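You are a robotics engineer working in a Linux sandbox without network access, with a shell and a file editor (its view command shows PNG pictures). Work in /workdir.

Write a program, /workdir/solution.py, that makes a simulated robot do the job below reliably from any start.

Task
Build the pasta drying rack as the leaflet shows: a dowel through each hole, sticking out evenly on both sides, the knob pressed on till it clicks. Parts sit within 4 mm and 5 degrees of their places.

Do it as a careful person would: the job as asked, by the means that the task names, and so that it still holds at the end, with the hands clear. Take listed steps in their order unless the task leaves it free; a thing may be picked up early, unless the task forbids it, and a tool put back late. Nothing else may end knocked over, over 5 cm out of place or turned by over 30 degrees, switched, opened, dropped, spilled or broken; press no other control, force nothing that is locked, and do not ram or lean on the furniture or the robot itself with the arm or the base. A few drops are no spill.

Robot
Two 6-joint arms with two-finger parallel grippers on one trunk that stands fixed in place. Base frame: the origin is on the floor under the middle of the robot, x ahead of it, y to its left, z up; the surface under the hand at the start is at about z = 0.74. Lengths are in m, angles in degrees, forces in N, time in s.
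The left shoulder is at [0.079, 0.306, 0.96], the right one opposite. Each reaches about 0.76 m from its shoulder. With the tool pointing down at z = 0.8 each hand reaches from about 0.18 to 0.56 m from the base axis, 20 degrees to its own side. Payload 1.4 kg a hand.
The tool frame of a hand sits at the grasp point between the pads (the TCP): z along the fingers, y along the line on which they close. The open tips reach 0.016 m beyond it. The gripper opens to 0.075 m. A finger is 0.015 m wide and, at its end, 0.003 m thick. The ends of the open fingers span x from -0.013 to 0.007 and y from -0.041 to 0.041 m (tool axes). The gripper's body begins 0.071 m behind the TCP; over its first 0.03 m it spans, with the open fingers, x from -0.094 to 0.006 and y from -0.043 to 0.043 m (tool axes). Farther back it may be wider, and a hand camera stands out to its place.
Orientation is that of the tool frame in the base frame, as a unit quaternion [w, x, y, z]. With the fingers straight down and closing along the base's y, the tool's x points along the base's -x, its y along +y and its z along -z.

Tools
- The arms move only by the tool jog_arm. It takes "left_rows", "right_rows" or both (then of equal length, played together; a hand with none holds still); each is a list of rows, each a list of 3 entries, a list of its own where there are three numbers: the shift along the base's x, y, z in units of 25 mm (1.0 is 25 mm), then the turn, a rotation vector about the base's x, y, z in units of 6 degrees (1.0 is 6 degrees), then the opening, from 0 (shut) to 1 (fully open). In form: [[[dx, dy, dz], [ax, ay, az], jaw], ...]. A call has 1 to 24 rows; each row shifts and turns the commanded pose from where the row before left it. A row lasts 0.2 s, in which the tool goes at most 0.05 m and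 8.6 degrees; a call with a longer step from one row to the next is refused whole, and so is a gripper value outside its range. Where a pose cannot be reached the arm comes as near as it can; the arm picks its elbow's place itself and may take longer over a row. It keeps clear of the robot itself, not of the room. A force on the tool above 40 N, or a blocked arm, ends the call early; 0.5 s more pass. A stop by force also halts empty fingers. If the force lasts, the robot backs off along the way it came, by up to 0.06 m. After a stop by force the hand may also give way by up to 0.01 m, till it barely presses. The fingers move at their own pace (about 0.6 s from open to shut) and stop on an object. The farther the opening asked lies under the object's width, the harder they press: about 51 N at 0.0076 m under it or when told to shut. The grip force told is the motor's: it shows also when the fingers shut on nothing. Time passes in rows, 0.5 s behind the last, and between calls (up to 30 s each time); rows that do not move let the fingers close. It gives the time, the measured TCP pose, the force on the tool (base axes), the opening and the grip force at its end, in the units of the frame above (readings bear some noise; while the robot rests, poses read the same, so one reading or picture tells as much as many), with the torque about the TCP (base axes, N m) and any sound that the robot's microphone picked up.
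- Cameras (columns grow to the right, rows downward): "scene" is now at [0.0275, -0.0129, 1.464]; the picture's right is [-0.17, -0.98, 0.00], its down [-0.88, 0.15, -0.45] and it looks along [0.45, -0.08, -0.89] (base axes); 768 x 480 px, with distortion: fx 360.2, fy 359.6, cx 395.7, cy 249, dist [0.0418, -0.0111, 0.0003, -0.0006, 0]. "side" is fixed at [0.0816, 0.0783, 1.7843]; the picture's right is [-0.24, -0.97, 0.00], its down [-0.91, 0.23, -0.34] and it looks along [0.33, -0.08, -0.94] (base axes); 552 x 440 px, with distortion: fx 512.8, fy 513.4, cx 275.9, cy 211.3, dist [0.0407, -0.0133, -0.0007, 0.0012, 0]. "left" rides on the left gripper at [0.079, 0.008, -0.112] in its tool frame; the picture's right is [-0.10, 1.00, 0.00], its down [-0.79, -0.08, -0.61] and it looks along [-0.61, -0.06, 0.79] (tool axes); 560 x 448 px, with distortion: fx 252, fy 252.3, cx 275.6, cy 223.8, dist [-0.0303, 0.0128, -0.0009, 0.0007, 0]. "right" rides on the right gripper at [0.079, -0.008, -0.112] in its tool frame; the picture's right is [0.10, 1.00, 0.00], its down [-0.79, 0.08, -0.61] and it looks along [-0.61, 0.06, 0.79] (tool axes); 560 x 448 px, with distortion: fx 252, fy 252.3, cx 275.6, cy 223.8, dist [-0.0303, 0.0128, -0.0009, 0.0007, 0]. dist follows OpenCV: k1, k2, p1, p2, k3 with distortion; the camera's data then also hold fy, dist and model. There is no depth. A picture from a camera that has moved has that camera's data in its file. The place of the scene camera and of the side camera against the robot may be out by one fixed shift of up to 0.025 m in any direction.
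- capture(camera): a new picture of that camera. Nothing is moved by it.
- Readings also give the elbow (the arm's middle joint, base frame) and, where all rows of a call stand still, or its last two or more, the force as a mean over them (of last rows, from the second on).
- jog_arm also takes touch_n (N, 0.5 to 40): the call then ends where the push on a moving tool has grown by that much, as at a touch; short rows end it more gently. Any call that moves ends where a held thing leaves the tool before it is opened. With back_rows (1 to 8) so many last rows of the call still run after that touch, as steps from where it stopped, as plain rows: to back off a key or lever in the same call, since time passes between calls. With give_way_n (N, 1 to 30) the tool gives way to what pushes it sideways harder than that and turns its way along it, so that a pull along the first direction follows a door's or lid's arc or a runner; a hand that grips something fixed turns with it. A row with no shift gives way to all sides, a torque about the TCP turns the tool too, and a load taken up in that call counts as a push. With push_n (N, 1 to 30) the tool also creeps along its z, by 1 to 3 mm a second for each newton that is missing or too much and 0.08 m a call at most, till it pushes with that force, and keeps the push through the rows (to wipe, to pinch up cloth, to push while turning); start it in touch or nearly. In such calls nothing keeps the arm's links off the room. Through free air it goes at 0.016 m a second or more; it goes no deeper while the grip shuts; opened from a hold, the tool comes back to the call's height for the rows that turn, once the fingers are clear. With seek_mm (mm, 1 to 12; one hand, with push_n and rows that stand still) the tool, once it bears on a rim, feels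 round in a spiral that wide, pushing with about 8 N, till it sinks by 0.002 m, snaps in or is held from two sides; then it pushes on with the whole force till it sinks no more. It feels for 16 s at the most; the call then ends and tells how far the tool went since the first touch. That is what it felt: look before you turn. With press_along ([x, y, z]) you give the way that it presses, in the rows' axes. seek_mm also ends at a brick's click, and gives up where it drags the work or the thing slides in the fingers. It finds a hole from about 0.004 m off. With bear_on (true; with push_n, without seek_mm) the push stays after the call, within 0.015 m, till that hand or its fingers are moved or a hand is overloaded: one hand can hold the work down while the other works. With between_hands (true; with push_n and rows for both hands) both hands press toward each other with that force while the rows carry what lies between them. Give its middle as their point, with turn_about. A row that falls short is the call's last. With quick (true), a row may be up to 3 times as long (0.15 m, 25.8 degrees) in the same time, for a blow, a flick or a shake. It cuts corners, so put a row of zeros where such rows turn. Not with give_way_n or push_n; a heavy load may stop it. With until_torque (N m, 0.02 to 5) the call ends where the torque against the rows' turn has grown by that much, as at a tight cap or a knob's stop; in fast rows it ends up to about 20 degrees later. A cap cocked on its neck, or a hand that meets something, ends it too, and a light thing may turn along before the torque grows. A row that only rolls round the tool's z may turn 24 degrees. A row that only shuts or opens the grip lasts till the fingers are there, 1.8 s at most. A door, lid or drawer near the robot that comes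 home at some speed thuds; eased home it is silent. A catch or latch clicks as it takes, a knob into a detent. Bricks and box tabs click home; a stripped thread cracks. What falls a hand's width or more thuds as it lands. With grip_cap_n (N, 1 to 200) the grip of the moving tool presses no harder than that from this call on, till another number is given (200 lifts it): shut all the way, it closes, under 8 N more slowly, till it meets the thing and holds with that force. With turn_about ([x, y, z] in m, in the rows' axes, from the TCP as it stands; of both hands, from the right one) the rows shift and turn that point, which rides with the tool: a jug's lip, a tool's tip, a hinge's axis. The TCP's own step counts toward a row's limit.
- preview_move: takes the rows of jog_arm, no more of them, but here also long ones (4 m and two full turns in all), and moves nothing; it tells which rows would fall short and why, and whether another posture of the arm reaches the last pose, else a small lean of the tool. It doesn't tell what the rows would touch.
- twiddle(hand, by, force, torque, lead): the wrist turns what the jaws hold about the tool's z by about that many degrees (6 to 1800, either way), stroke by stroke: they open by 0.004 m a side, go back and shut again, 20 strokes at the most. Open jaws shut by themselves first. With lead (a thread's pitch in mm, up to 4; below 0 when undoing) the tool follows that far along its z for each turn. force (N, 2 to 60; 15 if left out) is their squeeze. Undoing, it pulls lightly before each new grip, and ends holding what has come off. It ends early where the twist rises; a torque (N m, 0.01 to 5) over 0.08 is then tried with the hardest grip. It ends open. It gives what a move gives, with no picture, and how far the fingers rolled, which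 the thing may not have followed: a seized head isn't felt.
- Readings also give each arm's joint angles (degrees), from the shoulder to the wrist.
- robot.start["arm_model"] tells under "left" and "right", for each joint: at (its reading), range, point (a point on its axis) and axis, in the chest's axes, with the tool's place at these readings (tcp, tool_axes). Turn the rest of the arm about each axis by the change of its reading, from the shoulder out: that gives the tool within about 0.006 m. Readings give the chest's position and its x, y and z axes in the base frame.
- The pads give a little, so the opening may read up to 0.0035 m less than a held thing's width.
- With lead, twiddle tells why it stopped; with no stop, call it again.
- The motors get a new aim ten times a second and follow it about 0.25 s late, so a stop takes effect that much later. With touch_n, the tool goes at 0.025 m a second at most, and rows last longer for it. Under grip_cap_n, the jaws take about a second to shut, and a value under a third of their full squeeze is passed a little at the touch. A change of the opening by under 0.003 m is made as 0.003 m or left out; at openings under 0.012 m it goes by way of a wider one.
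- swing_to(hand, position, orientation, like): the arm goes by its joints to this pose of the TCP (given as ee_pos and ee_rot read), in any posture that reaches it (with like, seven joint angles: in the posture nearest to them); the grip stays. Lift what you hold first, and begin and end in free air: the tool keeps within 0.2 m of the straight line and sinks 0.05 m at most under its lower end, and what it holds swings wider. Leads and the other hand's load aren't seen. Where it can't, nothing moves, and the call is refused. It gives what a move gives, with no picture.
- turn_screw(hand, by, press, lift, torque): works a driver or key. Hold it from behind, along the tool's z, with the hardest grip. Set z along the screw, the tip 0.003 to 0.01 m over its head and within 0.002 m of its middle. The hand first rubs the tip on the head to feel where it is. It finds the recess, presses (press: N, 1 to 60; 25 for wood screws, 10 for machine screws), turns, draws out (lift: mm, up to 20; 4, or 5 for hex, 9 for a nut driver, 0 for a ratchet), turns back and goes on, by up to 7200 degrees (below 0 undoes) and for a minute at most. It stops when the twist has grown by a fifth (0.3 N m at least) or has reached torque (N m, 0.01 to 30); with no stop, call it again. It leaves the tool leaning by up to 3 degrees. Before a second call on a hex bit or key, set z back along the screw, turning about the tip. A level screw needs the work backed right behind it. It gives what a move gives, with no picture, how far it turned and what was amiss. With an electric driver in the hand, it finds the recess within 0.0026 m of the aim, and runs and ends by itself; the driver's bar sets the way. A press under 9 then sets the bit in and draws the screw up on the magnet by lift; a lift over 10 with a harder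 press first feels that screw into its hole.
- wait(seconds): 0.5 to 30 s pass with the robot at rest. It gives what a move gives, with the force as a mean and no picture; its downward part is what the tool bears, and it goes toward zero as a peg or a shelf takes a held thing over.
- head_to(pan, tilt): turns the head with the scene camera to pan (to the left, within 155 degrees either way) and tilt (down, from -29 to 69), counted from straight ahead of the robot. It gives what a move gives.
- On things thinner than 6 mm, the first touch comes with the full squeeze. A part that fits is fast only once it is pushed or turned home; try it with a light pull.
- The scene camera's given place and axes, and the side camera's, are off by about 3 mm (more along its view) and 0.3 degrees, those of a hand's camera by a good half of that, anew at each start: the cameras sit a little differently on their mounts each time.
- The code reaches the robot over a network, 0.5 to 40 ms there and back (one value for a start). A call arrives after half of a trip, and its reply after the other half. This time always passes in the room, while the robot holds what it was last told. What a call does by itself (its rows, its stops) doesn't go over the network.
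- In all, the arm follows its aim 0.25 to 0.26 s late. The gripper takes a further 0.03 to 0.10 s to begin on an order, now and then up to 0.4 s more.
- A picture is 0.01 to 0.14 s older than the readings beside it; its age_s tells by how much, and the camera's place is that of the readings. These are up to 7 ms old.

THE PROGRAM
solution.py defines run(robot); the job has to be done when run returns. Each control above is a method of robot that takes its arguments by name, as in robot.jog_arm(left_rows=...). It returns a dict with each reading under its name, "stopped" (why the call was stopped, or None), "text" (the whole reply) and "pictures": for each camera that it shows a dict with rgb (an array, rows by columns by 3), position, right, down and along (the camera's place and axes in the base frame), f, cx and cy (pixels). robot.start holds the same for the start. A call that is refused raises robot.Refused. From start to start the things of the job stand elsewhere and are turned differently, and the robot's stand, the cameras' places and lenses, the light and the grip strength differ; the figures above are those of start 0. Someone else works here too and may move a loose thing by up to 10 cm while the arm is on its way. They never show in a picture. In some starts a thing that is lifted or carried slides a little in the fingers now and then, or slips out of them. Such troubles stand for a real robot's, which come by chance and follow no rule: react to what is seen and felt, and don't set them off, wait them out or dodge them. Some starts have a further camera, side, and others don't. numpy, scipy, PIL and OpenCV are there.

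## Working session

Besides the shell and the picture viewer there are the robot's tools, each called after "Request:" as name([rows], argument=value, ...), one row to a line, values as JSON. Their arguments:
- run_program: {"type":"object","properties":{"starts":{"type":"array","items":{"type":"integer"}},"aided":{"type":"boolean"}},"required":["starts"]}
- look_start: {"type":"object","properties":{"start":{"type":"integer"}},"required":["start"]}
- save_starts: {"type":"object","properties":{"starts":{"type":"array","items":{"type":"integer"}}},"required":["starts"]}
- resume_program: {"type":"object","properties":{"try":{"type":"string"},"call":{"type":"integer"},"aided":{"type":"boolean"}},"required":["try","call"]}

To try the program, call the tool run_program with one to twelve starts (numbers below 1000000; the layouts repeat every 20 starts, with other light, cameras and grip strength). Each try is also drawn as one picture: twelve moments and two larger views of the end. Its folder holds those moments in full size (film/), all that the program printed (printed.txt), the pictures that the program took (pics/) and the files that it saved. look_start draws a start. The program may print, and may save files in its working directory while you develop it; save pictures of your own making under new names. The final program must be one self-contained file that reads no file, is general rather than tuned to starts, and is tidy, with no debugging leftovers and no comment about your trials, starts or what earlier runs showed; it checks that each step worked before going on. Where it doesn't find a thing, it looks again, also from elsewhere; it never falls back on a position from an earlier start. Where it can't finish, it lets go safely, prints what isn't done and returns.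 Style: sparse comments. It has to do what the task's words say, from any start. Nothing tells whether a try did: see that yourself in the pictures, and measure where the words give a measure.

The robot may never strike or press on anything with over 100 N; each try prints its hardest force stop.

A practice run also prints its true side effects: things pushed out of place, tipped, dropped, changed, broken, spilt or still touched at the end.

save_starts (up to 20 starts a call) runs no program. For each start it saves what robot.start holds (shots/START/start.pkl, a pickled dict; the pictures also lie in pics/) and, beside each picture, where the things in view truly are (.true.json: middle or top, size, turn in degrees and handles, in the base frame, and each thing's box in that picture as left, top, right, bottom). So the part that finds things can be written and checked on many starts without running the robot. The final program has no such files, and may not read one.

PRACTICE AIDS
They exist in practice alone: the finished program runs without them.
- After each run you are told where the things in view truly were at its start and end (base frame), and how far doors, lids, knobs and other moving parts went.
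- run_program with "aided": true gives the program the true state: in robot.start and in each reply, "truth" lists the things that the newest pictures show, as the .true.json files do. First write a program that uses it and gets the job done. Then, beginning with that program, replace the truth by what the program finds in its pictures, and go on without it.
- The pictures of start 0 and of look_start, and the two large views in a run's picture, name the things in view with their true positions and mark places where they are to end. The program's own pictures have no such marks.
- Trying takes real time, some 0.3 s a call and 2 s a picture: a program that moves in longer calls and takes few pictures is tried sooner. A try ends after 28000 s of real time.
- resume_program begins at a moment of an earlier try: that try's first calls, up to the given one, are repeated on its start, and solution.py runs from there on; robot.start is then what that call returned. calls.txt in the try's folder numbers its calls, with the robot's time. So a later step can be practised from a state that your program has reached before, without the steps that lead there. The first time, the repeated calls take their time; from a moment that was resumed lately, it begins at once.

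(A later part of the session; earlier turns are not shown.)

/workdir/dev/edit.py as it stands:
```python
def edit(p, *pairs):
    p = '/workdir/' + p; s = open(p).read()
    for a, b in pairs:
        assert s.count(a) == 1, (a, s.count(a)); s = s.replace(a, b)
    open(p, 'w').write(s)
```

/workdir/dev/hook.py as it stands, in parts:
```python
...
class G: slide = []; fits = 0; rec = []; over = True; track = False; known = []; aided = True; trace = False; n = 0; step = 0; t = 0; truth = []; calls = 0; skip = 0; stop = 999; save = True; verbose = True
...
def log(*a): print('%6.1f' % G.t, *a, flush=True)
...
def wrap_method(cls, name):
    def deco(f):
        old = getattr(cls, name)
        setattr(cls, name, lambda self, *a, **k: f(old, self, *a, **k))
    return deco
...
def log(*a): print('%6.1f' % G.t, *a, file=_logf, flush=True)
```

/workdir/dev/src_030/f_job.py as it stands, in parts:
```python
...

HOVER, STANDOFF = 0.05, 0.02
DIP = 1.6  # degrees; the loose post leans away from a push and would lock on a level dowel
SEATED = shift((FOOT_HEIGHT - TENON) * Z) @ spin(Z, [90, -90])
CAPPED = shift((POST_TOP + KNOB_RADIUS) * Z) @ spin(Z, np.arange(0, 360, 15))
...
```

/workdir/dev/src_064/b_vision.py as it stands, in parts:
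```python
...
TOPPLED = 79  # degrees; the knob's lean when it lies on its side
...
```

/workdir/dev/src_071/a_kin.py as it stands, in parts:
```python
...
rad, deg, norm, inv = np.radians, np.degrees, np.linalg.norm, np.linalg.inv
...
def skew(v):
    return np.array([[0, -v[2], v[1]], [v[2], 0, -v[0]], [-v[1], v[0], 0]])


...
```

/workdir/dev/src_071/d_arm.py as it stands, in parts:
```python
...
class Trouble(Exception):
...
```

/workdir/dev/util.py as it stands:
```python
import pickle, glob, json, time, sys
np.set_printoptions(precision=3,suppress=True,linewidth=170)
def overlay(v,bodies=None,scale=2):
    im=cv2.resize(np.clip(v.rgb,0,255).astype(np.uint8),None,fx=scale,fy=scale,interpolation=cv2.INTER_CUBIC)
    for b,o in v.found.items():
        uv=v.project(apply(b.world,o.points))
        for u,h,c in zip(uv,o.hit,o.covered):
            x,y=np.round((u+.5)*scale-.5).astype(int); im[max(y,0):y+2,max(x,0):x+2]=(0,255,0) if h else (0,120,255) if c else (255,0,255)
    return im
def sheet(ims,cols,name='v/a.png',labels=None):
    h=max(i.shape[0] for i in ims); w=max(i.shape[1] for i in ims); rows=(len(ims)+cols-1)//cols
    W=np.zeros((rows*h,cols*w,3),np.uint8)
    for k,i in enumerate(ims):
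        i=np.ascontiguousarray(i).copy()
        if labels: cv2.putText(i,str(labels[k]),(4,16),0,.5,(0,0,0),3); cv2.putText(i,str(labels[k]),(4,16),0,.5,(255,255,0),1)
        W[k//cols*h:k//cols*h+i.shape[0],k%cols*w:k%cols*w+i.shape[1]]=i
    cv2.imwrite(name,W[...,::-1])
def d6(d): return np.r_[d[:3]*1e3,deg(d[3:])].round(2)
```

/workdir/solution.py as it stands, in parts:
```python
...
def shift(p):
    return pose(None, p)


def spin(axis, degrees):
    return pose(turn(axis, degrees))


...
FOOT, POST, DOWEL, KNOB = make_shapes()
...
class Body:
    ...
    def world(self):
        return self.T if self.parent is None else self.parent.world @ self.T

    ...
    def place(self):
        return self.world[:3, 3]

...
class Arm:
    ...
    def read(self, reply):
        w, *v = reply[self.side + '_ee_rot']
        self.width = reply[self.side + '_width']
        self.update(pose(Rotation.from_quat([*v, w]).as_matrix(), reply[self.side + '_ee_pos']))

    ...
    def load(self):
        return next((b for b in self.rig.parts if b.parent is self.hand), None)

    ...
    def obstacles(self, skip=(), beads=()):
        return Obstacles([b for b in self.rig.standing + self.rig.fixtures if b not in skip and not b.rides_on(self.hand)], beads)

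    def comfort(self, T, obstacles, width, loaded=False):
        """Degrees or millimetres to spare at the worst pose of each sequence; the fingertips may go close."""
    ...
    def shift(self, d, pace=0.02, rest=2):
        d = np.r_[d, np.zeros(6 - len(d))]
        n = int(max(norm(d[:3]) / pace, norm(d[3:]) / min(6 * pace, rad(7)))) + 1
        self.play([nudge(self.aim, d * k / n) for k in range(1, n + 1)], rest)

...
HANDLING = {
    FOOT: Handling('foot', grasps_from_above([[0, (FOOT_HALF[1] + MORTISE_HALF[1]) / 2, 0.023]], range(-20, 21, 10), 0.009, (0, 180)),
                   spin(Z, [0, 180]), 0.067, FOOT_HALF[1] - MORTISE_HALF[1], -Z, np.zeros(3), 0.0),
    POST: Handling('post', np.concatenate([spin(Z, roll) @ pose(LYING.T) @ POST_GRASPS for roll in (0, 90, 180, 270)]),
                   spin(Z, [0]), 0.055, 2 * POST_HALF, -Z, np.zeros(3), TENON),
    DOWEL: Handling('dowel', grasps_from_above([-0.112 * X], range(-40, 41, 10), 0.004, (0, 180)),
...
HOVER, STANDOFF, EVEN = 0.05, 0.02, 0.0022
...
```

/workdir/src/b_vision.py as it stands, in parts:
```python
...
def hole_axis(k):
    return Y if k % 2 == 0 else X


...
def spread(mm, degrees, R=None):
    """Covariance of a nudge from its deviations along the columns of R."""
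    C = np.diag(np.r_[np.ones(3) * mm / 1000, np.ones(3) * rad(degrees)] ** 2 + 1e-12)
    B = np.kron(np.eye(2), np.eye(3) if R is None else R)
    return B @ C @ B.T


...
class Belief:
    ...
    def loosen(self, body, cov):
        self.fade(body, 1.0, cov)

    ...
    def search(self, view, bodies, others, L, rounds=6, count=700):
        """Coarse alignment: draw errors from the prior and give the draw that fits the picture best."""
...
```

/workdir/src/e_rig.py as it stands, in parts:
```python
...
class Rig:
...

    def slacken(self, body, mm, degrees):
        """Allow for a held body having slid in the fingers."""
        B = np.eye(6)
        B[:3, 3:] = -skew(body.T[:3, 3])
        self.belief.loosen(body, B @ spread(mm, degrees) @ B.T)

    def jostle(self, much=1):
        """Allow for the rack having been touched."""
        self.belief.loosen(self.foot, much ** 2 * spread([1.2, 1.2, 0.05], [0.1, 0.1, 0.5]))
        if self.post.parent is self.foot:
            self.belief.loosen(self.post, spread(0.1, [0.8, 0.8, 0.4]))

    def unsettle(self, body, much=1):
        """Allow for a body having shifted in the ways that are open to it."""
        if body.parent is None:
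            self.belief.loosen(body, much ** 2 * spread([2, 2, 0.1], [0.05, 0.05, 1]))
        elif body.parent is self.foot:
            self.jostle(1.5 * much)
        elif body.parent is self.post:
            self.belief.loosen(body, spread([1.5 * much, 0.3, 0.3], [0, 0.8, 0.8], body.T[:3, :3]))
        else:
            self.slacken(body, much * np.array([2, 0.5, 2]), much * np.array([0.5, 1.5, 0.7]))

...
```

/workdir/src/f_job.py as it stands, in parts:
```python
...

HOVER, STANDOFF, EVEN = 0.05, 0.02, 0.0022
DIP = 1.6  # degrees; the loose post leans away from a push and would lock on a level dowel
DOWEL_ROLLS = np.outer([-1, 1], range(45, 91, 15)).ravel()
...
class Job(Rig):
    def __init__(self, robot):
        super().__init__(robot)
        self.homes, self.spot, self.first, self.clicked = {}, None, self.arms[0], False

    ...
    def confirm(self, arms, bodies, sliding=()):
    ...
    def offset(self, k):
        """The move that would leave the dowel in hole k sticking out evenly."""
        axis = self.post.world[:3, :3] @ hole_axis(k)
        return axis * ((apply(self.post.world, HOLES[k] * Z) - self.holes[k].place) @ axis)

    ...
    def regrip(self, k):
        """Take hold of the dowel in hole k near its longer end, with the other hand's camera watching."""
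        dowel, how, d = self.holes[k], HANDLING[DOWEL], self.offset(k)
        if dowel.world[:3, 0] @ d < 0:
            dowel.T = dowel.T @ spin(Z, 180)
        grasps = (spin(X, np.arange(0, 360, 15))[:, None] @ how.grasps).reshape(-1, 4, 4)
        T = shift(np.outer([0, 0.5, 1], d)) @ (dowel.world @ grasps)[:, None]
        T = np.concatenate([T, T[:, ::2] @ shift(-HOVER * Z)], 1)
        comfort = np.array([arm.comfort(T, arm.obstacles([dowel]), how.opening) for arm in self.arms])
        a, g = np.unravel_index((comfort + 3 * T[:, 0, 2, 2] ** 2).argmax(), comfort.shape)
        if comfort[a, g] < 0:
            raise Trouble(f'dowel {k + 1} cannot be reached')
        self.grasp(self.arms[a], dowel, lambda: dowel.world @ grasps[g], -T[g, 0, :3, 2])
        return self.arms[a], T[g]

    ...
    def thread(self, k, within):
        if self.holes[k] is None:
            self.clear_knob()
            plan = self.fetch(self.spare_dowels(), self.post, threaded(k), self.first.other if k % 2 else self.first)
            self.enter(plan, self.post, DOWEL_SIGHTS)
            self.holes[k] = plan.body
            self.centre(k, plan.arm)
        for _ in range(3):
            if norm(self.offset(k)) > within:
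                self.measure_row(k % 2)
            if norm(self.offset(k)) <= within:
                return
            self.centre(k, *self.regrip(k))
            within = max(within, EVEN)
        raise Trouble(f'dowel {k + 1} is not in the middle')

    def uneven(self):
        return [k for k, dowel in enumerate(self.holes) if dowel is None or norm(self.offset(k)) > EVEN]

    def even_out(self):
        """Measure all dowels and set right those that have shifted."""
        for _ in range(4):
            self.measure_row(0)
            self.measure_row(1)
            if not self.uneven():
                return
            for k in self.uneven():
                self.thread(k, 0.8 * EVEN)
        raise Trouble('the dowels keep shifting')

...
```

```bash
cd /workdir && cat > dev/kn.sh <<'E'
for d in runs/$1*; do echo == $d; sed -n '/UPSET/,$p' $d/log.txt | grep "UPSET\|LEAN\|RIGHTED\|FAILED\|TROUBLE\|put knob\|TOPPLED\|PRESSED\|TRUTH moved [dlr][oa]\|force\|!!\|TRUE post\|entered\|topple" | sed 's/misfit //; s/, .yaw., [-0-9.]*, .tilt.,//; s/elev.*TRUE/T/' | cut -c1-150; done
E
bash dev/kn.sh 081
```

```text
== runs/081_start63
 919.0 UPSET False ([0.446, 0.058, 0.756] 0)
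 935.3    put knob lean 73 hand tilt 0
 950.1 topple trouble the knob is not where it was
 979.4    put knob lean 7 hand tilt 49
 991.4 TOPPLED ([0.391, 0.103, 0.756] 102)
1006.1    put knob lean 13 hand tilt 24
1017.9 TOPPLED ([0.317, 0.068, 0.756] 159)
1042.0 LEAN 160 az -10 up 184.0 side 177.0 down 35.1 T ([0.317, 0.068, 0.756] 159)
1060.3    put knob lean 100 hand tilt 46
1098.5 LEAN 100 az 30 up 205.6 side 95.4 down 185.9 T ([0.394, 0.108, 0.756] 102)
1115.0    put knob lean 69 hand tilt 32
1147.3 LEAN 110 az 20 up 200.1 side 65.9 down 183.9 T ([0.385, 0.11, 0.756] 102)
1163.0    put knob lean 70 hand tilt 39
1198.2 LEAN 80 az 20 up 212.8 side 66.3 down 184.5 T ([0.382, 0.109, 0.756] 79)
1215.4    put knob lean 13 hand tilt 48
1246.7 LEAN 10 az 160 up 81.8 side 211.0 down 187.1 T ([0.382, 0.117, 0.756] 0)
1246.7    TRUE post [328. -67. 889.] 0:-2.1 1:1.4 2:0.7 3:0.7 4:-1.4 5:0.0 6:0.7 7:0.7 | est -1.8 0.8 0.2 -0.1 -1.7 -0.3 0.7 0.2
1246.7 RIGHTED ([0.382, 0.117, 0.756] 0)
1263.3    put knob lean 70 hand tilt 40
1276.0 TOPPLED ([0.36, 0.141, 0.756] 180)
1359.9 TROUBLE the knob would not go in @ ['press_knob:1998', 'enter:1691']
1367.3    put knob lean 0 hand tilt 44
1404.2 LEAN 180 az 100 up 184.8 side 205.1 down 8.7 T ([0.364, 0.14, 0.756] 180)
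1417.9    put knob lean 108 hand tilt 49
1451.5 LEAN 100 az 0 up 200.4 side 103.1 down 175.7 T ([0.362, 0.108, 0.756] 102)
1467.8    put knob lean 72 hand tilt 25
1510.5 LEAN 70 az 170 up 188.1 side 81.6 down 186.8 T ([0.39, 0.096, 0.756] 79)
1527.1    put knob lean 8 hand tilt 24
1564.3 LEAN 10 az 150 up 91.2 side 168.0 down 167.1 T ([0.301, 0.089, 0.756] 0)
1601.5  entered [-0.3  0.   1.3 -1.  -0.6  0.4]
1613.4    !! ['heard: snap']
1619.0    TRUE post [328. -67. 889.] 0:-2.1 1:1.4 2:0.0 3:1.4 4:-1.4 5:0.7 6:0.7 7:1.4 | est -1.7 0.8 0.2 -0.1 -1.7 -0.3 0.7 0.2
1619.0 PRESSED ([0.328, -0.067, 1.036] 0)
1687.2    TRUE post [328. -67. 889.] 0:-2.1 1:1.4 2:0.0 3:1.4 4:-1.4 5:0.7 6:0.7 7:1.4 | est -1.9 1.1 0.9 1.6 -0.8 0.1 0.6 1.3
1693.9    TRUE post [328. -67. 889.] 0:-2.1 1:1.4 2:0.0 3:1.4 4:-1.4 5:0.7 6:0.7 7:1.4 | est -1.9 1.1 0.9 1.6 -0.8 0.1 0.6 1.3
```

```bash
cd /workdir && cat > dev/an70.py <<'E'
import pickle,glob,io
exec(open('/workdir/solution.py').read().split('# ---- dev hook')[0])
np.set_printoptions(precision=0,suppress=True,linewidth=200)
class Up(pickle.Unpickler):
    def persistent_load(self, n): return None if n == 'robot' else globals()[n]
fs={}
for f in sorted(glob.glob('runs/0[6-8]*/ck16.pkl')): fs[int(f.split('start')[1].split('/')[0])%20]=f
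for l,f in sorted(fs.items()):
    try: J,*_=Up(open(f,'rb')).load()
    except Exception as e: print(l,f,'x',e); continue
    how=HANDLING[DOWEL]; out=[]
    for k in range(8):
        dowel=J.holes[k]; r=[]
        for end in (0,180):
            grasps=(spin(Z,end)@spin(X,np.arange(0,360,15))[:,None]@how.grasps).reshape(-1,4,4)
            T=(dowel.world@grasps)[:,None]; T=np.concatenate([T,T@shift(-HOVER*Z)],1)
            r.append(max(arm.comfort(T,arm.obstacles([dowel]),how.opening).max() for arm in J.arms))
        out.append('%3.0f/%3.0f'%tuple(r))
    print('%2d'%l,J.foot.place[:2]*1e3,*out)
E
python dev/an70.py
```

```text
 3 [323. -71.]   8/  3   8/  2  12/  3   9/  4  12/ 10   7/  1  24/ 24  25/ 26
11 [ 357. -160.]  10/  1   1/ 10  12/ 11   0/ 10  12/ 10   2/ 10  23/ 22  24/ 26
13 [397. -21.]  10/  3  11/  2  11/ 11  10/ 11  11/ 12  11/ 11  24/ 26  26/ 24
15 [418. -40.]  13/  5   9/  6  12/ 11  12/  9  11/ 12  11/ 11  23/ 26  24/ 26
18 [476. -16.]  11/  3  12/ 10  11/ 12  10/ 12  11/ 10  12/ 12  23/ 27  27/ 23
```

```bash
cd /workdir && python - <<'E'
exec(open('dev/edit.py').read())
edit('src/f_job.py',
("HOVER, STANDOFF, EVEN = 0.05, 0.02, 0.0022\n", "HOVER, STANDOFF = 0.05, 0.02\nEVEN, EVEN_ENOUGH = 0.0022, 0.003  # how far off its middle a dowel may be, at first and after repeated corrections\n"),
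("self.homes, self.spot, self.first, self.clicked = {}, None, self.arms[0], False", "self.homes, self.spot, self.first, self.even, self.clicked = {}, None, self.arms[0], EVEN, False"),
('''        """Take hold of the dowel in hole k near its longer end, with the other hand's camera watching."""
''','''        """Take hold of the dowel in hole k near one of its ends, if possible the longer one."""
'''),
("""        grasps = (spin(X, np.arange(0, 360, 15))[:, None] @ how.grasps).reshape(-1, 4, 4)
""","""        grasps = (how.turns[:, None, None] @ spin(X, np.arange(0, 360, 15))[:, None] @ how.grasps).reshape(-1, 4, 4)
"""),
("(comfort + 3 * T[:, 0, 2, 2] ** 2).argmax()", "(comfort + 3 * T[:, 0, 2, 2] ** 2 + 3 * (grasps[:, 0, 3] < 0) - 99 * (comfort < 0)).argmax()"),
("within = max(within, EVEN)", "within = max(within, self.even)"),
("norm(self.offset(k)) > EVEN]", "norm(self.offset(k)) > self.even]"),
("""            if not self.uneven():
                return
            for k in self.uneven():
                self.thread(k, 0.8 * EVEN)
""","""            shifted = self.uneven()
            if not shifted:
                return
            self.even = min(1.08 * self.even, EVEN_ENOUGH)
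            for k in shifted:
                self.thread(k, 0.75 * self.even)
"""))
E
grep -n "EVEN\|self.even" src/f_job.py
cat > dev/pull.py <<'E'
G.off = {0: .007, 1: -.006, 3: .005, 4: -.008}
@wrap_method(Job, 'offset')
def _(old, self, k):
    d = old(self, k)
    return d + self.post.world[:3, :3] @ hole_axis(k) * G.off.get(k, 0) * G.sign if G.step < 16 else d
@wrap_method(Job, 'regrip')
def _(old, self, k):
    arm, T = old(self, k); log(' regripped', k, arm.side, 'PULL' if (arm.T[:3, 3] - self.post.place) @ self.offset(k) > 0 else 'push')
    return arm, T
G.sign = 1
E
dev/mk.sh 'G.verbose=False' topple topple2 pull 'G.rounds=[]; G.last_topple=2' && echo ok
```

```text
6:EVEN, EVEN_ENOUGH = 0.0022, 0.003  # how far off its middle a dowel may be, at first and after repeated corrections
35:        self.homes, self.spot, self.first, self.even, self.clicked = {}, None, self.arms[0], EVEN, False
576:            within = max(within, self.even)
580:        return [k for k, dowel in enumerate(self.holes) if dowel is None or norm(self.offset(k)) > self.even]
590:            self.even = min(1.08 * self.even, EVEN_ENOUGH)
592:                self.thread(k, 0.75 * self.even)
711:        self.attempt(self.even_out)
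713:        self.attempt(self.even_out)
ok
```

Request:
run_program(starts=[31], aided=true)

```text
start 31: the program ran to its end; ended at 2075 s after 1111 calls; force stops 0; side effects: none; picture: runs/082_start31/film.png
truly, at the start (base frame, m): rack foot middle [0.305, -0.154, 0.755], turned 22.0 degrees; rack post middle [0.343, -0.019, 0.754], turned -89.0 degrees; long dowel middle [0.377, 0.172, 0.757], turned 2.0 degrees; long dowel middle [0.378, 0.132, 0.757], turned 2.0 degrees; long dowel middle [0.371, -0.354, 0.757], turned -13.0 degrees; long dowel middle [0.363, -0.393, 0.757], turned -13.0 degrees; long dowel middle [0.379, 0.092, 0.757], turned 2.0 degrees; long dowel middle [0.381, 0.053, 0.757], turned 2.0 degrees; long dowel middle [0.354, -0.432, 0.757], turned -13.0 degrees; long dowel middle [0.345, -0.47, 0.757], turned -13.0 degrees; red knob middle [0.446, -0.279, 0.756], turned 130.0 degrees; dowel rest middle [0.358, -0.412, 0.748], turned -103.0 degrees; dowel rest middle [0.379, 0.113, 0.748], turned -88.0 degrees; long peppermint stick middle [0.465, 0.246, 0.758], turned -90.0 degrees; leaflet middle [0.639, -0.145, 0.873], turned -89.0 degrees; short peppermint stick middle [0.27, 0.362, 0.769], turned -90.0 degrees
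truly, at the end (base frame, m): rack foot middle [0.429, -0.092, 0.755], turned 43.0 degrees; rack post middle [0.429, -0.092, 0.889], turned -137.0 degrees; long dowel middle [0.377, 0.172, 0.757], turned 2.0 degrees; long dowel middle [0.393, -0.126, 0.926], turned -137.0 degrees; long dowel middle [0.431, -0.094, 0.856], turned 134.0 degrees; long dowel middle [0.43, -0.093, 0.904], turned -45.0 degrees; long dowel middle [0.43, -0.091, 0.88], turned -135.0 degrees; long dowel middle [0.43, -0.091, 0.832], turned 45.0 degrees; long dowel middle [0.353, -0.433, 0.757], turned -13.0 degrees; long dowel middle [0.344, -0.472, 0.757], turned -14.0 degrees; red knob middle [0.444, -0.293, 0.756], turned 114.0 degrees; gingerbread man middle [0.245, 0.418, 0.778], turned -90.0 degrees; fir tree cookie middle [0.295, 0.418, 0.779], turned -90.0 degrees; surfboard cookie middle [0.345, 0.418, 0.783], turned -90.0 degrees; short peppermint stick middle [0.27, 0.362, 0.769], turned -90.0 degrees; cookie rack middle [0.295, 0.4, 0.747], turned -90.0 degrees
Trying again because the foot is not where it was.
Trying again because dowel 1 sticks in its hole.
Trying again because dowel 1 sticks in its hole.
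Trying again because dowel 1 sticks in its hole.
Trying again because dowel 2 sticks in its hole.
Trying again because dowel 2 sticks in its hole.
Trying again because dowel 4 sticks in its hole.
Trying again because dowel 5 sticks in its hole.
Trying again because the dowel is not where it was.
Trying again because the dowel is not where it was.
Trying again because the dowel is not where it was.
Stopped because the dowel is not where it was. Not done: dowel 1 is uneven; dowel 2 is uneven; dowel 4 is uneven; dowel 5 is uneven; hole 6 has no dowel; hole 7 has no dowel; hole 8 has no dowel; the knob is not on.
```

```bash
cd /workdir && cp dev/final_071.py solution.py && grep "STEP\|slide\|TROUBLE\|regripped\|REGRIP\|force\|!!\|TRUE post" runs/082_start31/log.txt | cut -c1-260 | sed -n 8,60p
```

```text
 131.4 STEP 7 set_post
 177.9 STEP 8 thread 0 0.005
 439.4  slide 151(2.0/0.0) 131(1.5/0.1) JAM 122(1.3/0.6) TW 113(1.9/0.7) TW JAM 113(1.4/0.6) TW 105(2.0/0.8) TW JAM 105(1.2/0.7) TW 97(1.8/0.7) TW JAM 96(1.3/0.5) TW 90(2.0/0.8) TW JAM 90(1.2/0.8) TW 82(2.0/0.9) TW JAM 81(1.3/0.6) TW 74(2.1/1.0) TW JAM 73(1.1/
 442.5 TROUBLE dowel 1 sticks in its hole @ ['thread:1911', 'centre:1891', 'slide:1840']
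 464.1  REGRIP [-17.87 -18.08   0.  ]
 476.3  regripped 0 left push
 614.8  slide 33(0.8/-0.1) 17(1.5/0.8) JAM 7(1.3/-0.0) TW 7(1.5/-0.1) TW JAM 12(1.5/-0.1) TW 5(1.7/0.0) TW JAM 11(1.5/0.0) TW 4(1.6/0.0) TW 6(1.6/-0.1) TW JAM 12(1.4/-0.1) TW 5(1.7/-0.0) TW JAM 11(1.5/-0.0) TW 5(1.3/-0.1) TW JAM 12(1.6/-0.1) TW 4(1.2/-0.0) TW 
 618.0 TROUBLE dowel 1 sticks in its hole @ ['thread:1917', 'centre:1891', 'slide:1840']
 638.6  REGRIP [-4.27 -4.38  0.01]
 649.3  regripped 0 left push
 841.9  slide 11(1.8/0.0) 7(1.3/0.0) JAM 13(1.8/0.5) TW 8(1.6/1.1) TW JAM 11(1.7/0.1) TW 8(1.6/1.1) TW JAM 10(1.8/-0.0) TW 7(1.7/1.0) TW JAM 11(1.7/-0.1) TW 7(1.5/0.6) TW JAM 12(1.6/-0.1) TW 5(1.4/-0.1) TW 6(1.5/-0.1) TW JAM 13(1.8/-0.1) TW 5(1.5/-0.1) TW JAM 
 844.9 TROUBLE dowel 1 sticks in its hole @ ['thread:1917', 'centre:1891', 'slide:1840']
 872.4    TRUE post [427. -89. 889.] 0:0.0 | est 4.0
 872.4 STEP 9 thread 1 0.005
1121.9  slide 149(2.1/0.3) 129(1.4/0.4) JAM 120(1.6/0.3) TW 109(1.6/0.4) TW JAM 108(1.6/0.4) TW 98(1.8/0.4) TW JAM 97(1.5/0.4) TW 90(1.6/0.4) TW JAM 88(1.5/0.5) TW 79(1.5/0.4) TW JAM 77(1.1/0.4) TW 68(1.7/0.5) TW JAM 67(1.2/0.5) TW 60(1.6/0.6) TW JAM 58(1.3/0.
1125.0 TROUBLE dowel 2 sticks in its hole @ ['thread:1911', 'centre:1891', 'slide:1840']
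1148.0  REGRIP [ 7.38 -8.5  -0.05]
1162.0  regripped 1 left push
1370.1  slide 15(1.4/0.4) JAM 14(1.6/0.4) TW 8(1.9/0.4) TW JAM 11(1.8/0.4) TW 8(1.5/0.4) TW JAM 9(1.5/0.4) TW 8(1.7/0.4) TW JAM 12(1.5/0.3) TW 7(1.6/0.3) TW JAM 11(1.4/0.3) TW 6(1.8/0.3) TW JAM 11(1.3/0.3) TW 7(1.6/0.3) TW JAM 9(1.2/0.3) TW 7(1.6/0.3) TW JAM 9
1373.1 TROUBLE dowel 2 sticks in its hole @ ['thread:1917', 'centre:1891', 'slide:1840']
1390.6    TRUE post [422. -79. 889.] 0:-1.4 1:2.2 | est 5.7 -3.6
1390.6 STEP 10 thread 2 0.005
1463.5  slide 136(1.6/0.0) 117(1.6/0.1) 97(1.9/0.1) 81(2.0/1.8) 62(2.1/1.8) 41(2.2/1.8) 22(2.2/1.8) 2(2.5/1.7) 0(2.4/1.7) foot [-0.2  0.2 -0. ]
1466.4    TRUE post [422. -79. 889.] 0:-1.4 1:2.2 2:0.0 | est 5.7 -4.2 0.4
1466.4 STEP 11 thread 3 0.005
1702.4  slide 147(1.8/-0.3) 129(1.7/-0.1) JAM 117(1.6/-0.2) TW 109(1.9/0.2) TW 102(1.9/0.1) TW JAM 96(1.5/-0.1) TW 88(2.0/0.2) TW 81(1.9/0.2) TW JAM 78(1.5/0.0) TW 69(1.8/0.2) TW 62(1.6/0.2) TW JAM 57(1.5/-0.0) TW 50(2.0/0.3) TW JAM 46(1.8/0.2) TW 39(2.1/0.6) 
1705.4 TROUBLE dowel 4 sticks in its hole @ ['thread:1911', 'centre:1891', 'slide:1840']
1725.1    TRUE post [430. -91. 889.] 0:1.4 1:2.1 2:2.8 3:1.4 | est 5.7 -3.8 0.4 5.0
1725.1 STEP 12 thread 4 0.005
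1992.9  slide 152(1.8/0.2) 133(1.7/0.2) JAM 129(1.7/0.2) TW 118(1.7/0.2) TW JAM 120(1.4/0.2) TW 114(1.6/0.2) TW JAM 116(1.9/0.1) TW 108(1.4/0.2) TW JAM 112(1.4/0.1) TW 100(1.7/0.1) TW JAM 104(1.5/0.2) TW 97(1.6/0.1) TW JAM 102(1.9/0.1) TW 91(1.5/0.4) TW JAM 93
1995.9 TROUBLE dowel 5 sticks in its hole @ ['thread:1911', 'centre:1891', 'slide:1840']
2017.0 TROUBLE the dowel is not where it was @ ['thread:1914', 'measure_row:1881', 'measure:1861', 'confirm:1486']
2033.1 TROUBLE the dowel is not where it was @ ['thread:1914', 'measure_row:1881', 'measure:1861', 'confirm:1486']
2049.3 TROUBLE the dowel is not where it was @ ['thread:1914', 'measure_row:1881', 'measure:1861', 'confirm:1486']
2065.3 TROUBLE the dowel is not where it was @ ['thread:1914', 'measure_row:1881', 'measure:1861', 'confirm:1486']
```

```bash
cd /workdir && awk '$1>1985' runs/082_start31/log.txt | cut -c1-200 | head -30; grep "1992.9  slide" runs/082_start31/log.txt | rev | cut -c1-300 | rev; python - <<'E'
import cv2,numpy as np,glob,re
exec(open('dev/util.py').read())
ns=[int(re.search(r'x\d+ (\d+)',l).group(1)) for l in open('runs/082_start31/log.txt') if 'ASTRAY' in l and float(l.split()[0])>1990]
print(ns)
fs=[glob.glob(f'runs/082_start31/o{n:03d}_*')[0] for n in ns][:4]
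sheet([cv2.resize(cv2.imread(f),(700,560))[...,::-1].copy() for f in fs],2,'v/a.png',[f[-14:] for f in fs])
E
```

```text
1992.9  slide 152(1.8/0.2) 133(1.7/0.2) JAM 129(1.7/0.2) TW 118(1.7/0.2) TW JAM 120(1.4/0.2) TW 114(1.6/0.2) TW JAM 116(1.9/0.1) TW 108(1.4/0.2) TW JAM 112(1.4/0.1) TW 100(1.7/0.1) TW JAM 104(1.5/0.2)
1995.9 TROUBLE dowel 5 sticks in its hole @ ['thread:1911', 'centre:1891', 'slide:1840']
2010.4   find 399 missing []
2017.0   see x4 400l f 33/34 p 77/83 d1 107/113 d2 20/20 d3 16/18 d4 34/112 d7 108/112 | moved [ 0.6  0.3 -0.  -0.3 -0.   0.2] ASTRAY d4
2017.0 TROUBLE the dowel is not where it was @ ['thread:1914', 'measure_row:1881', 'measure:1861', 'confirm:1486']
2026.2   find 401 missing []
2033.1   see x4 402l f 18/19 p 74/86 d1 101/112 d2 10/10 d3 15/16 d4 42/112 d7 101/106 | moved [-0.2 -0.2 -0.  -0.   0.  -0.1] ASTRAY d4
2033.1 TROUBLE the dowel is not where it was @ ['thread:1914', 'measure_row:1881', 'measure:1861', 'confirm:1486']
2042.7   find 403 missing []
2049.3   see x4 404l f 18/18 p 95/99 d1 103/113 d3 9/9 d4 44/109 d7 104/111 | moved [ 0.4  0.  -0.  -0.   0.   0. ] ASTRAY d4
2049.3 TROUBLE the dowel is not where it was @ ['thread:1914', 'measure_row:1881', 'measure:1861', 'confirm:1486']
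2058.6   find 405 missing []
2065.3   see x4 406l f 30/31 p 73/81 d1 106/110 d2 5/5 d3 14/18 d4 46/114 d7 89/92 | moved [-0.4 -0.1 -0.   0.1  0.2 -0. ] ASTRAY d4
2065.3 TROUBLE the dowel is not where it was @ ['thread:1914', 'measure_row:1881', 'measure:1861', 'confirm:1486']
[400, 402, 404, 406]bash: rev: command not found
bash: rev: command not found
```

View /workdir/v/a.png

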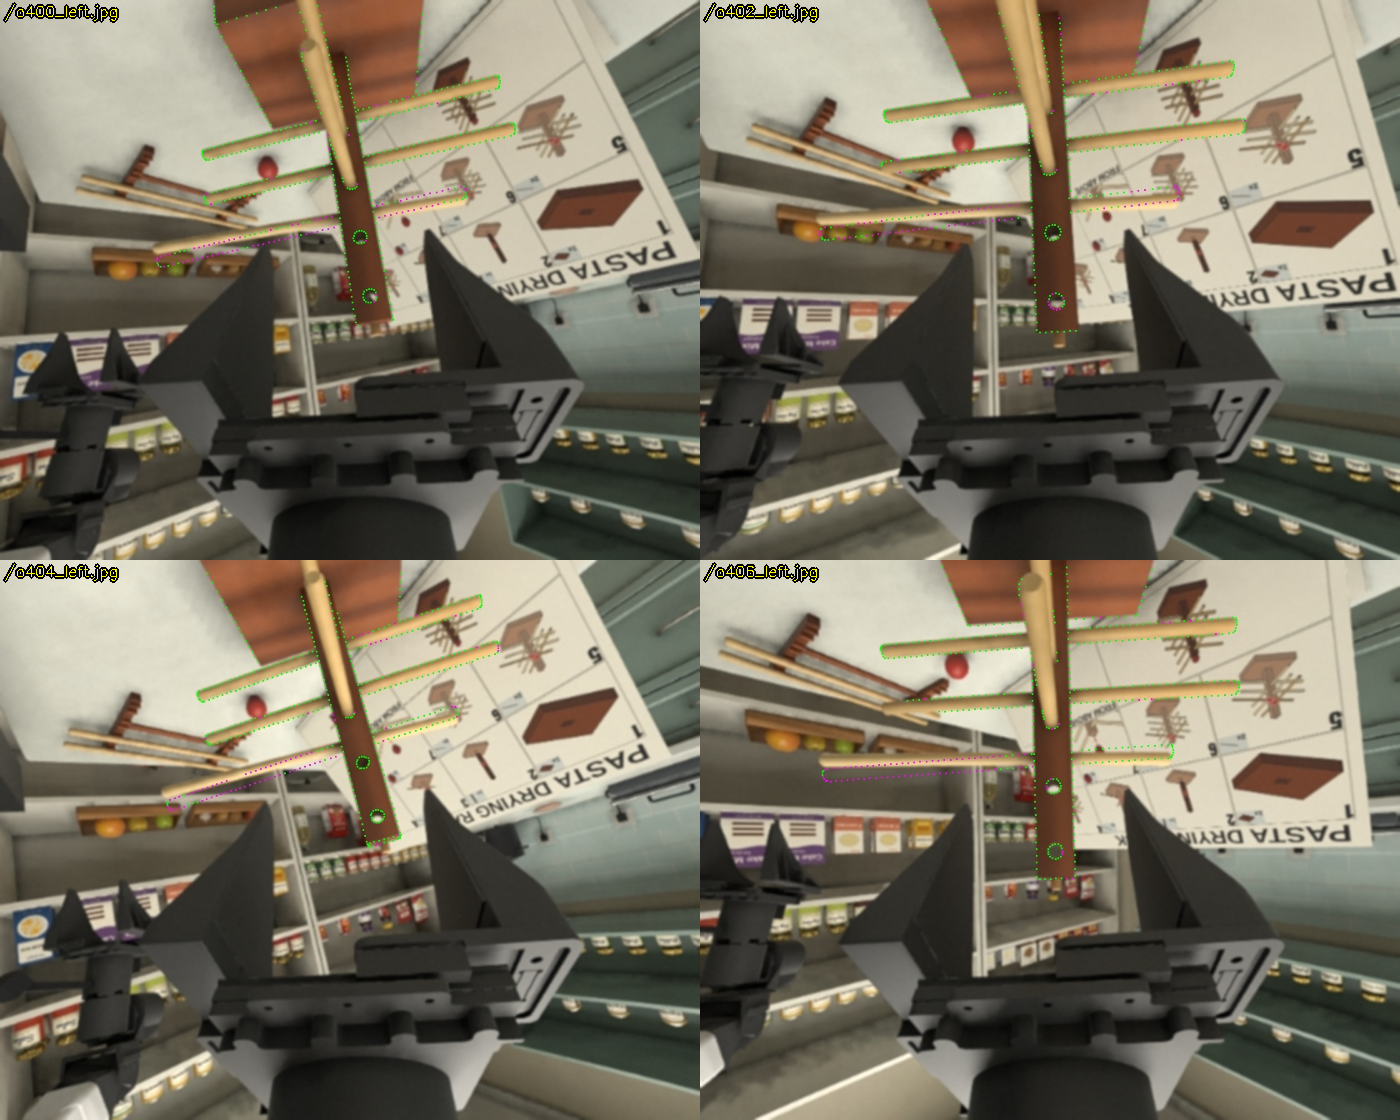

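```bash
cd /workdir && python - <<'E'
exec(open('dev/edit.py').read())
edit('src/e_rig.py',
('''    def slacken(self, body, mm, degrees):
        """Allow for a held body having slid in the fingers."""
        B = np.eye(6)
        B[:3, 3:] = -skew(body.T[:3, 3])
        self.belief.loosen(body, B @ spread(mm, degrees) @ B.T)
''','''    def slacken(self, body, mm, degrees, axes=None, pivot=0):
        """Allow for a body having slid and turned where it is held."""
        B = np.eye(6)
        B[:3, 3:] = -skew(body.T[:3, 3] - pivot)
        self.belief.loosen(body, B @ spread(mm, degrees, axes) @ B.T)
'''),
('''            self.belief.loosen(body, spread([1.5 * much, 0.3, 0.3], [0, 0.8, 0.8], body.T[:3, :3]))
''','''            tip = 2.8 if norm(body.T[:2, 3]) > 0.01 else 0.8  # a dowel that is off its middle tips in its hole
            self.slacken(body, [1.5 * much, 0.3, 0.3], [0, tip, tip], body.T[:3, :3], body.T[2, 3] * Z)
'''))
E
cat > dev/pull.py <<'E'
G.off = {0: .007, 1: -.007, 3: .004, 6: -.008}
G.abort = {2: .1, 4: .05, 5: .025}
@wrap_method(Job, 'slide')
def _(old, self, arm, k):
    old(self, arm, k)
    if k in G.off:
        d = self.post.world[:3, :3] @ hole_axis(k) * G.off.pop(k) * G.sign
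        arm.shift(d, 0.002); self.jostle(); self.slacken(self.holes[k], .3, .15); self.confirm([arm.other], [self.holes[k], self.post, self.foot])
@wrap_method(Job, 'steer')
def _(old, self, arm, k, *a):
    if k in G.abort and norm(self.offset(k)) < G.abort[k] + .01: G.abort.pop(k); raise Trouble('of the test')
    return old(self, arm, k, *a)
@wrap_method(Job, 'regrip')
def _(old, self, k):
    arm, T = old(self, k); log(' regripped', k, arm.side, 'PULL' if (arm.T[:3, 3] - self.post.place) @ self.offset(k) > 0 else 'push')
    return arm, T
G.sign = 1
E
dev/mk.sh 'G.verbose=False' topple topple2 pull 'G.rounds=[]; G.last_topple=2' && echo ok
```

```text
ok
```

Request:
run_program(starts=[31], aided=true)

```text
start 31: the program ran to its end; ended at 2429 s after 1745 calls; force stops 0; side effects: none; picture: runs/083_start31/film.png
truly, at the start (base frame, m): rack foot middle [0.305, -0.154, 0.755], turned 22.0 degrees; rack post middle [0.343, -0.019, 0.754], turned -89.0 degrees; long dowel middle [0.377, 0.172, 0.757], turned 2.0 degrees; long dowel middle [0.378, 0.132, 0.757], turned 2.0 degrees; long dowel middle [0.371, -0.354, 0.757], turned -13.0 degrees; long dowel middle [0.363, -0.393, 0.757], turned -13.0 degrees; long dowel middle [0.379, 0.092, 0.757], turned 2.0 degrees; long dowel middle [0.381, 0.053, 0.757], turned 2.0 degrees; long dowel middle [0.354, -0.432, 0.757], turned -13.0 degrees; long dowel middle [0.345, -0.47, 0.757], turned -13.0 degrees; red knob middle [0.446, -0.279, 0.756], turned 130.0 degrees; dowel rest middle [0.358, -0.412, 0.748], turned -103.0 degrees; dowel rest middle [0.379, 0.113, 0.748], turned -88.0 degrees; long peppermint stick middle [0.465, 0.246, 0.758], turned -90.0 degrees; leaflet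 middle [0.639, -0.145, 0.873], turned -89.0 degrees; short peppermint stick middle [0.27, 0.362, 0.769], turned -90.0 degrees
truly, at the end (base frame, m): rack foot middle [0.347, -0.185, 0.755], turned 45.0 degrees; rack post middle [0.346, -0.184, 0.889], turned -135.0 degrees; long dowel middle [0.346, -0.186, 0.976], turned 45.0 degrees; long dowel middle [0.346, -0.184, 0.928], turned 45.0 degrees; long dowel middle [0.345, -0.183, 0.856], turned -45.0 degrees; long dowel middle [0.346, -0.185, 0.904], turned -45.0 degrees; long dowel middle [0.347, -0.184, 0.88], turned 46.0 degrees; long dowel middle [0.346, -0.185, 0.832], turned 44.0 degrees; long dowel middle [0.347, -0.184, 0.952], turned -45.0 degrees; long dowel middle [0.346, -0.184, 1.0], turned -44.0 degrees; red knob middle [0.346, -0.184, 1.036], turned -103.0 degrees; gingerbread man middle [0.245, 0.418, 0.778], turned -90.0 degrees; fir tree cookie middle [0.295, 0.418, 0.779], turned -90.0 degrees; surfboard cookie middle [0.345, 0.418, 0.783], turned -90.0 degrees; short peppermint stick middle [0.27, 0.362, 0.769], turned -90.0 degrees; cookie rack middle [0.295, 0.4, 0.747], turned -90.0 degrees
Trying again because of the test.
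Trying again because of the test.
Trying again because of the test.
Trying again because the dowel is not where it was.
Trying again because the knob would not go in.
```

```bash
cd /workdir && cp dev/final_071.py solution.py; grep "STEP\|slide\|TROUBLE\|regripped\|REGRIP\|force\|!!\|TRUE post\|ASTRAY" runs/083_start31/log.txt | cut -c1-210 | sed -n '8,/UPSET/p' | head -64; bash dev/kn.sh 083
```

```text
 166.1 STEP 8 thread 0 0.005
 254.7  slide 138(2.1/-0.0) 117(1.5/0.1) 97(1.7/0.4) 78(1.8/0.6) 58(1.7/0.5) 41(1.9/1.8) 22(2.1/1.8) 2(2.3/1.8) 0(-2.4/-1.8) foot [-0.7 -0.   0.2]
 268.7  REGRIP [ 3.95  4.1  -0.02]
 284.5  regripped 0 right push
 295.3  slide 6(1.5/0.1) 1(1.8/0.1) foot [-0.1  0.1  0.1]
 298.2    TRUE post [ 357. -172.  889.] 0:0.0 | est 0.1
 298.2 STEP 9 thread 1 0.005
 358.2  slide 137(1.3/0.2) 122(1.9/1.6) 99(1.7/0.4) 76(1.7/0.1) 56(1.7/0.1) 35(1.5/0.0) 17(1.7/0.7) 1(-1.7/-0.6) foot [ 0.1 -0.4  0. ]
 376.2  REGRIP [-5.16  4.97  0.01]
 386.3  regripped 1 right push
 398.8  slide 6(1.2/-0.0) 2(1.6/0.4) 0(-1.7/-0.3) foot [-0.3 -0.   0.1]
 402.0    TRUE post [ 356. -171.  889.] 0:-0.7 1:2.1 | est -1.4 0.7
 402.0 STEP 10 thread 2 0.005
 447.6  slide 137(1.7/-0.1) 118(1.9/0.2) foot [0.4 0.1 0. ]
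 450.7 TROUBLE of the test @ ['thread:1912', 'centre:1892', 'slide:1826']
 474.3  REGRIP [-67.12 -72.71   0.95]
 492.5  regripped 2 left push
 511.7  slide 99(1.1/-0.4) 81(1.3/-0.3) 62(1.6/-0.1) 42(1.8/0.0) 22(1.8/0.1) 3(2.0/0.2) 1(2.0/0.3) foot [-0.4  0.3  0. ]
 514.6    TRUE post [ 357. -171.  889.] 0:-1.4 1:1.4 2:-1.4 | est -1.0 0.7 0.0
 514.6 STEP 11 thread 3 0.005
 574.8  slide 135(1.7/-0.0) 117(1.8/0.0) 96(1.8/0.0) 76(1.6/-0.0) 57(1.5/-0.0) 37(1.5/-0.1) 18(1.6/-0.1) 1(1.8/0.3) 0(-1.8/-0.0) foot [-0.1  0.   0.1]
 579.1    TRUE post [ 356. -171.  889.] 0:-0.7 1:2.1 2:-0.7 3:-2.8 | est -1.1 1.2 -0.9 -4.1
 579.1 STEP 12 thread 4 0.005
 628.2  slide 137(1.7/-0.2) 118(1.7/0.2) 99(1.8/0.3) 79(1.8/0.3) 62(1.9/1.0) foot [ 0.  0. -0.]
 631.2 TROUBLE of the test @ ['thread:1912', 'centre:1892', 'slide:1826']
 651.4   see x4 175l f 65/65 p 77/82 d1 109/112 d2 3/20 d3 27/31 d6 89/112 d7 82/95 | moved [ 1.4  0.2  0.  -0.1  0.   0.2] ASTRAY d2
 654.3  REGRIP [-36.21 -38.2    0.2 ]
 664.0  regripped 4 left push
 716.8  slide 43(-0.2/-0.3) JAM 45(2.0/1.8) TW 41(2.4/2.4) TW JAM 35(1.5/1.5) TW 28(2.1/1.4) TW 17(2.2/1.5) TW 4(1.7/1.5) TW 0(-2.0/-1.5) foot [-13.4 -14.4   0.7]
 719.6    TRUE post [ 342. -184.  889.] 0:-1.4 1:1.4 2:-2.1 3:-3.5 4:-3.5 | est -1.5 1.1 -2.5 -3.3 -2.4
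 719.6 STEP 13 thread 5 0.005
 784.8  slide 136(1.7/-0.1) 115(1.6/-0.1) 95(1.6/0.1) 75(1.7/-0.0) 55(1.7/-0.1) foot [-0.3 -0.3  0.1]
 787.9 TROUBLE of the test @ ['thread:1912', 'centre:1892', 'slide:1826']
 803.6   see x4 209r f 51/51 p 70/75 d2 90/102 d3 107/112 d4 77/97 d6 18/20 d7 5/9 | moved [ 1.   0.4 -0.1 -0.2  0.2 -0.2] ASTRAY d4
 803.6 TROUBLE the dowel is not where it was @ ['thread:1915', 'measure_row:1882', 'measure:1862', 'confirm:1487']
 817.1  REGRIP [-24.5   23.61   0.07]
 834.2  regripped 5 left PULL
 845.8  slide 35(1.3/-0.2) 20(1.6/1.6) 0(1.6/1.6) foot [ 0.1 -0.5  0. ]
 848.6    TRUE post [ 342. -184.  889.] 0:-2.1 1:2.1 2:-2.1 3:-0.7 4:-3.5 5:0.7 | est -1.4 1.4 -1.9 -3.3 -3.0 -0.0
 848.6 STEP 14 thread 6 0.005
 932.7  slide 137(1.5/-0.3) 117(1.5/-0.1) 96(1.7/0.0) 78(1.9/0.1) 58(1.8/0.1) 39(1.9/0.1) 24(2.3/1.5) 5(2.4/1.6) 3(0.9/-0.6) 3(1.0/0.1) 2(1.3/0.1) 2(1.3/0.4) 2(1.4/0.7) 1(1.4/1.1) JAM 1(-1.9/-1.0) foot [-0.4  2
 937.5    TRUE post [ 342. -184.  889.] 0:-1.4 1:1.4 2:-2.1 3:-1.4 4:-1.4 5:0.7 6:1.4 | est -1.4 1.4 -1.9 -3.3 -3.0 -0.0 1.1
 937.5 STEP 15 thread 7 0.005
1019.4  slide 137(1.4/-0.1) 118(1.6/0.1) 98(1.7/0.1) 75(1.5/-0.0) 55(1.7/-0.1) 35(1.7/-0.1) 22(1.6/1.5) 3(1.4/-0.4) 2(1.3/0.1) 2(1.6/0.1) 0(1.8/0.1) foot [ 0.7 -0.2  0. ]
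1022.2    TRUE post [ 342. -184.  889.] 0:-2.1 1:1.4 2:-2.1 3:-1.4 4:-2.1 5:1.4 6:0.7 7:0.7 | est -1.3 1.3 -1.8 -3.0 -2.9 0.4 1.7 -0.1
1022.2 STEP 16 even_out
1046.8    TRUE post [ 342. -184.  889.] 0:-2.1 1:1.4 2:-2.1 3:-1.4 4:-2.1 5:1.4 6:0.7 7:0.7 | est -1.8 1.1 -1.8 -1.3 -1.8 1.2 0.8 0.2
1612.4 STEP 17 press_knob
1704.0 TROUBLE the knob would not go in @ ['press_knob:2002', 'enter:1693']
2031.2    !! ['heard: snap']
2036.3    TRUE post [ 347. -185.  889.] 0:0.0 1:5.7 2:3.5 3:17.0 4:7.8 5:19.1 6:9.2 7:-0.7 | est -1.9 0.8 -1.8 -1.5 -1.9 1.1 0.7 0.2
2036.3 STEP 18 even_out
2087.2  REGRIP [-4.01  3.92  0.06]
2105.0  regripped 1 left PULL
2114.0  slide 5(0.9/-0.5) 2(1.5/-0.2) 1(-1.6/0.2) foot [ 0.4  0.3 -0.1]
2147.2  REGRIP [-2.53 -2.64  0.03]
2164.9  regripped 2 left push
2177.8  slide 4(1.4/-0.5) 3(1.5/-0.1) 2(1.5/0.6) 1(-1.4/0.1) foot [-0.7 -0.2 -0.2]
2199.8  REGRIP [ 1.86  1.92 -0.02]
2213.3  regripped 2 left PULL
2221.4  slide 4(1.8/0.4) 0(-1.6/-0.4) foot [-0.3  0.3  0. ]
2244.7  REGRIP [-12.22  11.84   0.07]
2261.9  regripped 3 left PULL
2271.2  slide 17(1.5/-0.3) 0(1.8/-0.2) foot [ 0.1  0.2 -0. ]
== runs/083_start31
1046.8 UPSET False ([0.445, -0.293, 0.756] 0)
1046.8 topple trouble the toppled knob cannot be reached
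1090.9 topple trouble the toppled knob cannot be reached
1120.0 topple trouble the toppled knob cannot be reached
1138.7 topple trouble the toppled knob cannot be reached
1171.9 topple trouble the toppled knob cannot be reached
1202.0 TOPPLED ([0.445, -0.293, 0.756] 0)
1202.0 topple trouble the toppled knob cannot be reached
1230.1 topple trouble the toppled knob cannot be reached
1262.1 topple trouble the toppled knob cannot be reached
1305.2 topple trouble the toppled knob cannot be reached
1349.7 topple trouble the toppled knob cannot be reached
1378.4 TOPPLED ([0.445, -0.293, 0.756] 0)
1378.4 topple trouble the toppled knob cannot be reached
1404.4 topple trouble the toppled knob cannot be reached
1423.5 topple trouble the toppled knob cannot be reached
1456.6 topple trouble the toppled knob cannot be reached
1505.4 topple trouble the toppled knob cannot be reached
1522.0 TOPPLED ([0.445, -0.293, 0.756] 0)
1552.7    put knob lean 73 hand tilt 15
1562.5 TOPPLED ([0.504, -0.44, 0.756] 0)
1577.7    put knob lean 19 hand tilt 48
1588.8 TOPPLED ([0.467, -0.472, 0.756] 159)
1603.2    put knob lean 70 hand tilt 40
1612.4 TOPPLED ([0.498, -0.465, 0.756] 130)
1704.0 TROUBLE the knob would not go in @ ['press_knob:2002', 'enter:1693']
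1712.7    put knob lean 0 hand tilt 42
1717.8    TRUTH moved rack foot [ 341. -183.  755.] 47.0 -> [ 347. -185.  755.] 45.0 @ pic 399
1740.9 LEAN 170 az 20 up 211.5 side 188.1 down 45.1 T ([0.499, -0.476, 0.756] 159)
1762.1    put knob lean 112 hand tilt 39
1801.1 LEAN 100 az 70 up 232.2 side 75.4 down 174.9 T ([0.239, 0.094, 0.756] 102)
1826.9    put knob lean 69 hand tilt 25
1861.4 LEAN 100 az 40 up 211.5 side 60.9 down 185.8 T ([0.403, -0.012, 0.756] 102)
1879.9    put knob lean 70 hand tilt 6
1909.4 LEAN 80 az 10 up 188.4 side 93.1 down 205.6 T ([0.35, -0.008, 0.756] 79)
1927.8    put knob lean 9 hand tilt 48
1964.7 LEAN 10 az 180 up 90.3 side 209.9 down 202.1 T ([0.456, -0.01, 0.756] 0)
2021.4  entered [ 0.3  0.6  1.2  0.2 -0.8  0.8]
2031.2    !! ['heard: snap']
2036.3    TRUE post [ 347. -185.  889.] 0:0.0 1:5.7 2:3.5 3:17.0 4:7.8 5:19.1 6:9.2 7:-0.7 | est -1.9 0.8 -1.8 -1.5 -1.9 1.1 0.7 0.2
2036.3 PRESSED ([0.347, -0.185, 1.036] 0)
2422.9    TRUE post [ 346. -184.  889.] 0:-0.7 1:-1.4 2:0.7 3:0.7 4:0.0 5:0.7 6:-1.4 7:0.0 | est 0.3 -1.9 0.1 0.1 0.4 0.3 -1.4 0.2
2429.0    TRUE post [ 346. -184.  889.] 0:-0.7 1:-1.4 2:0.7 3:0.7 4:0.0 5:0.7 6:-1.4 7:0.0 | est 0.3 -1.9 0.1 0.1 0.4 0.3 -1.4 0.2
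```

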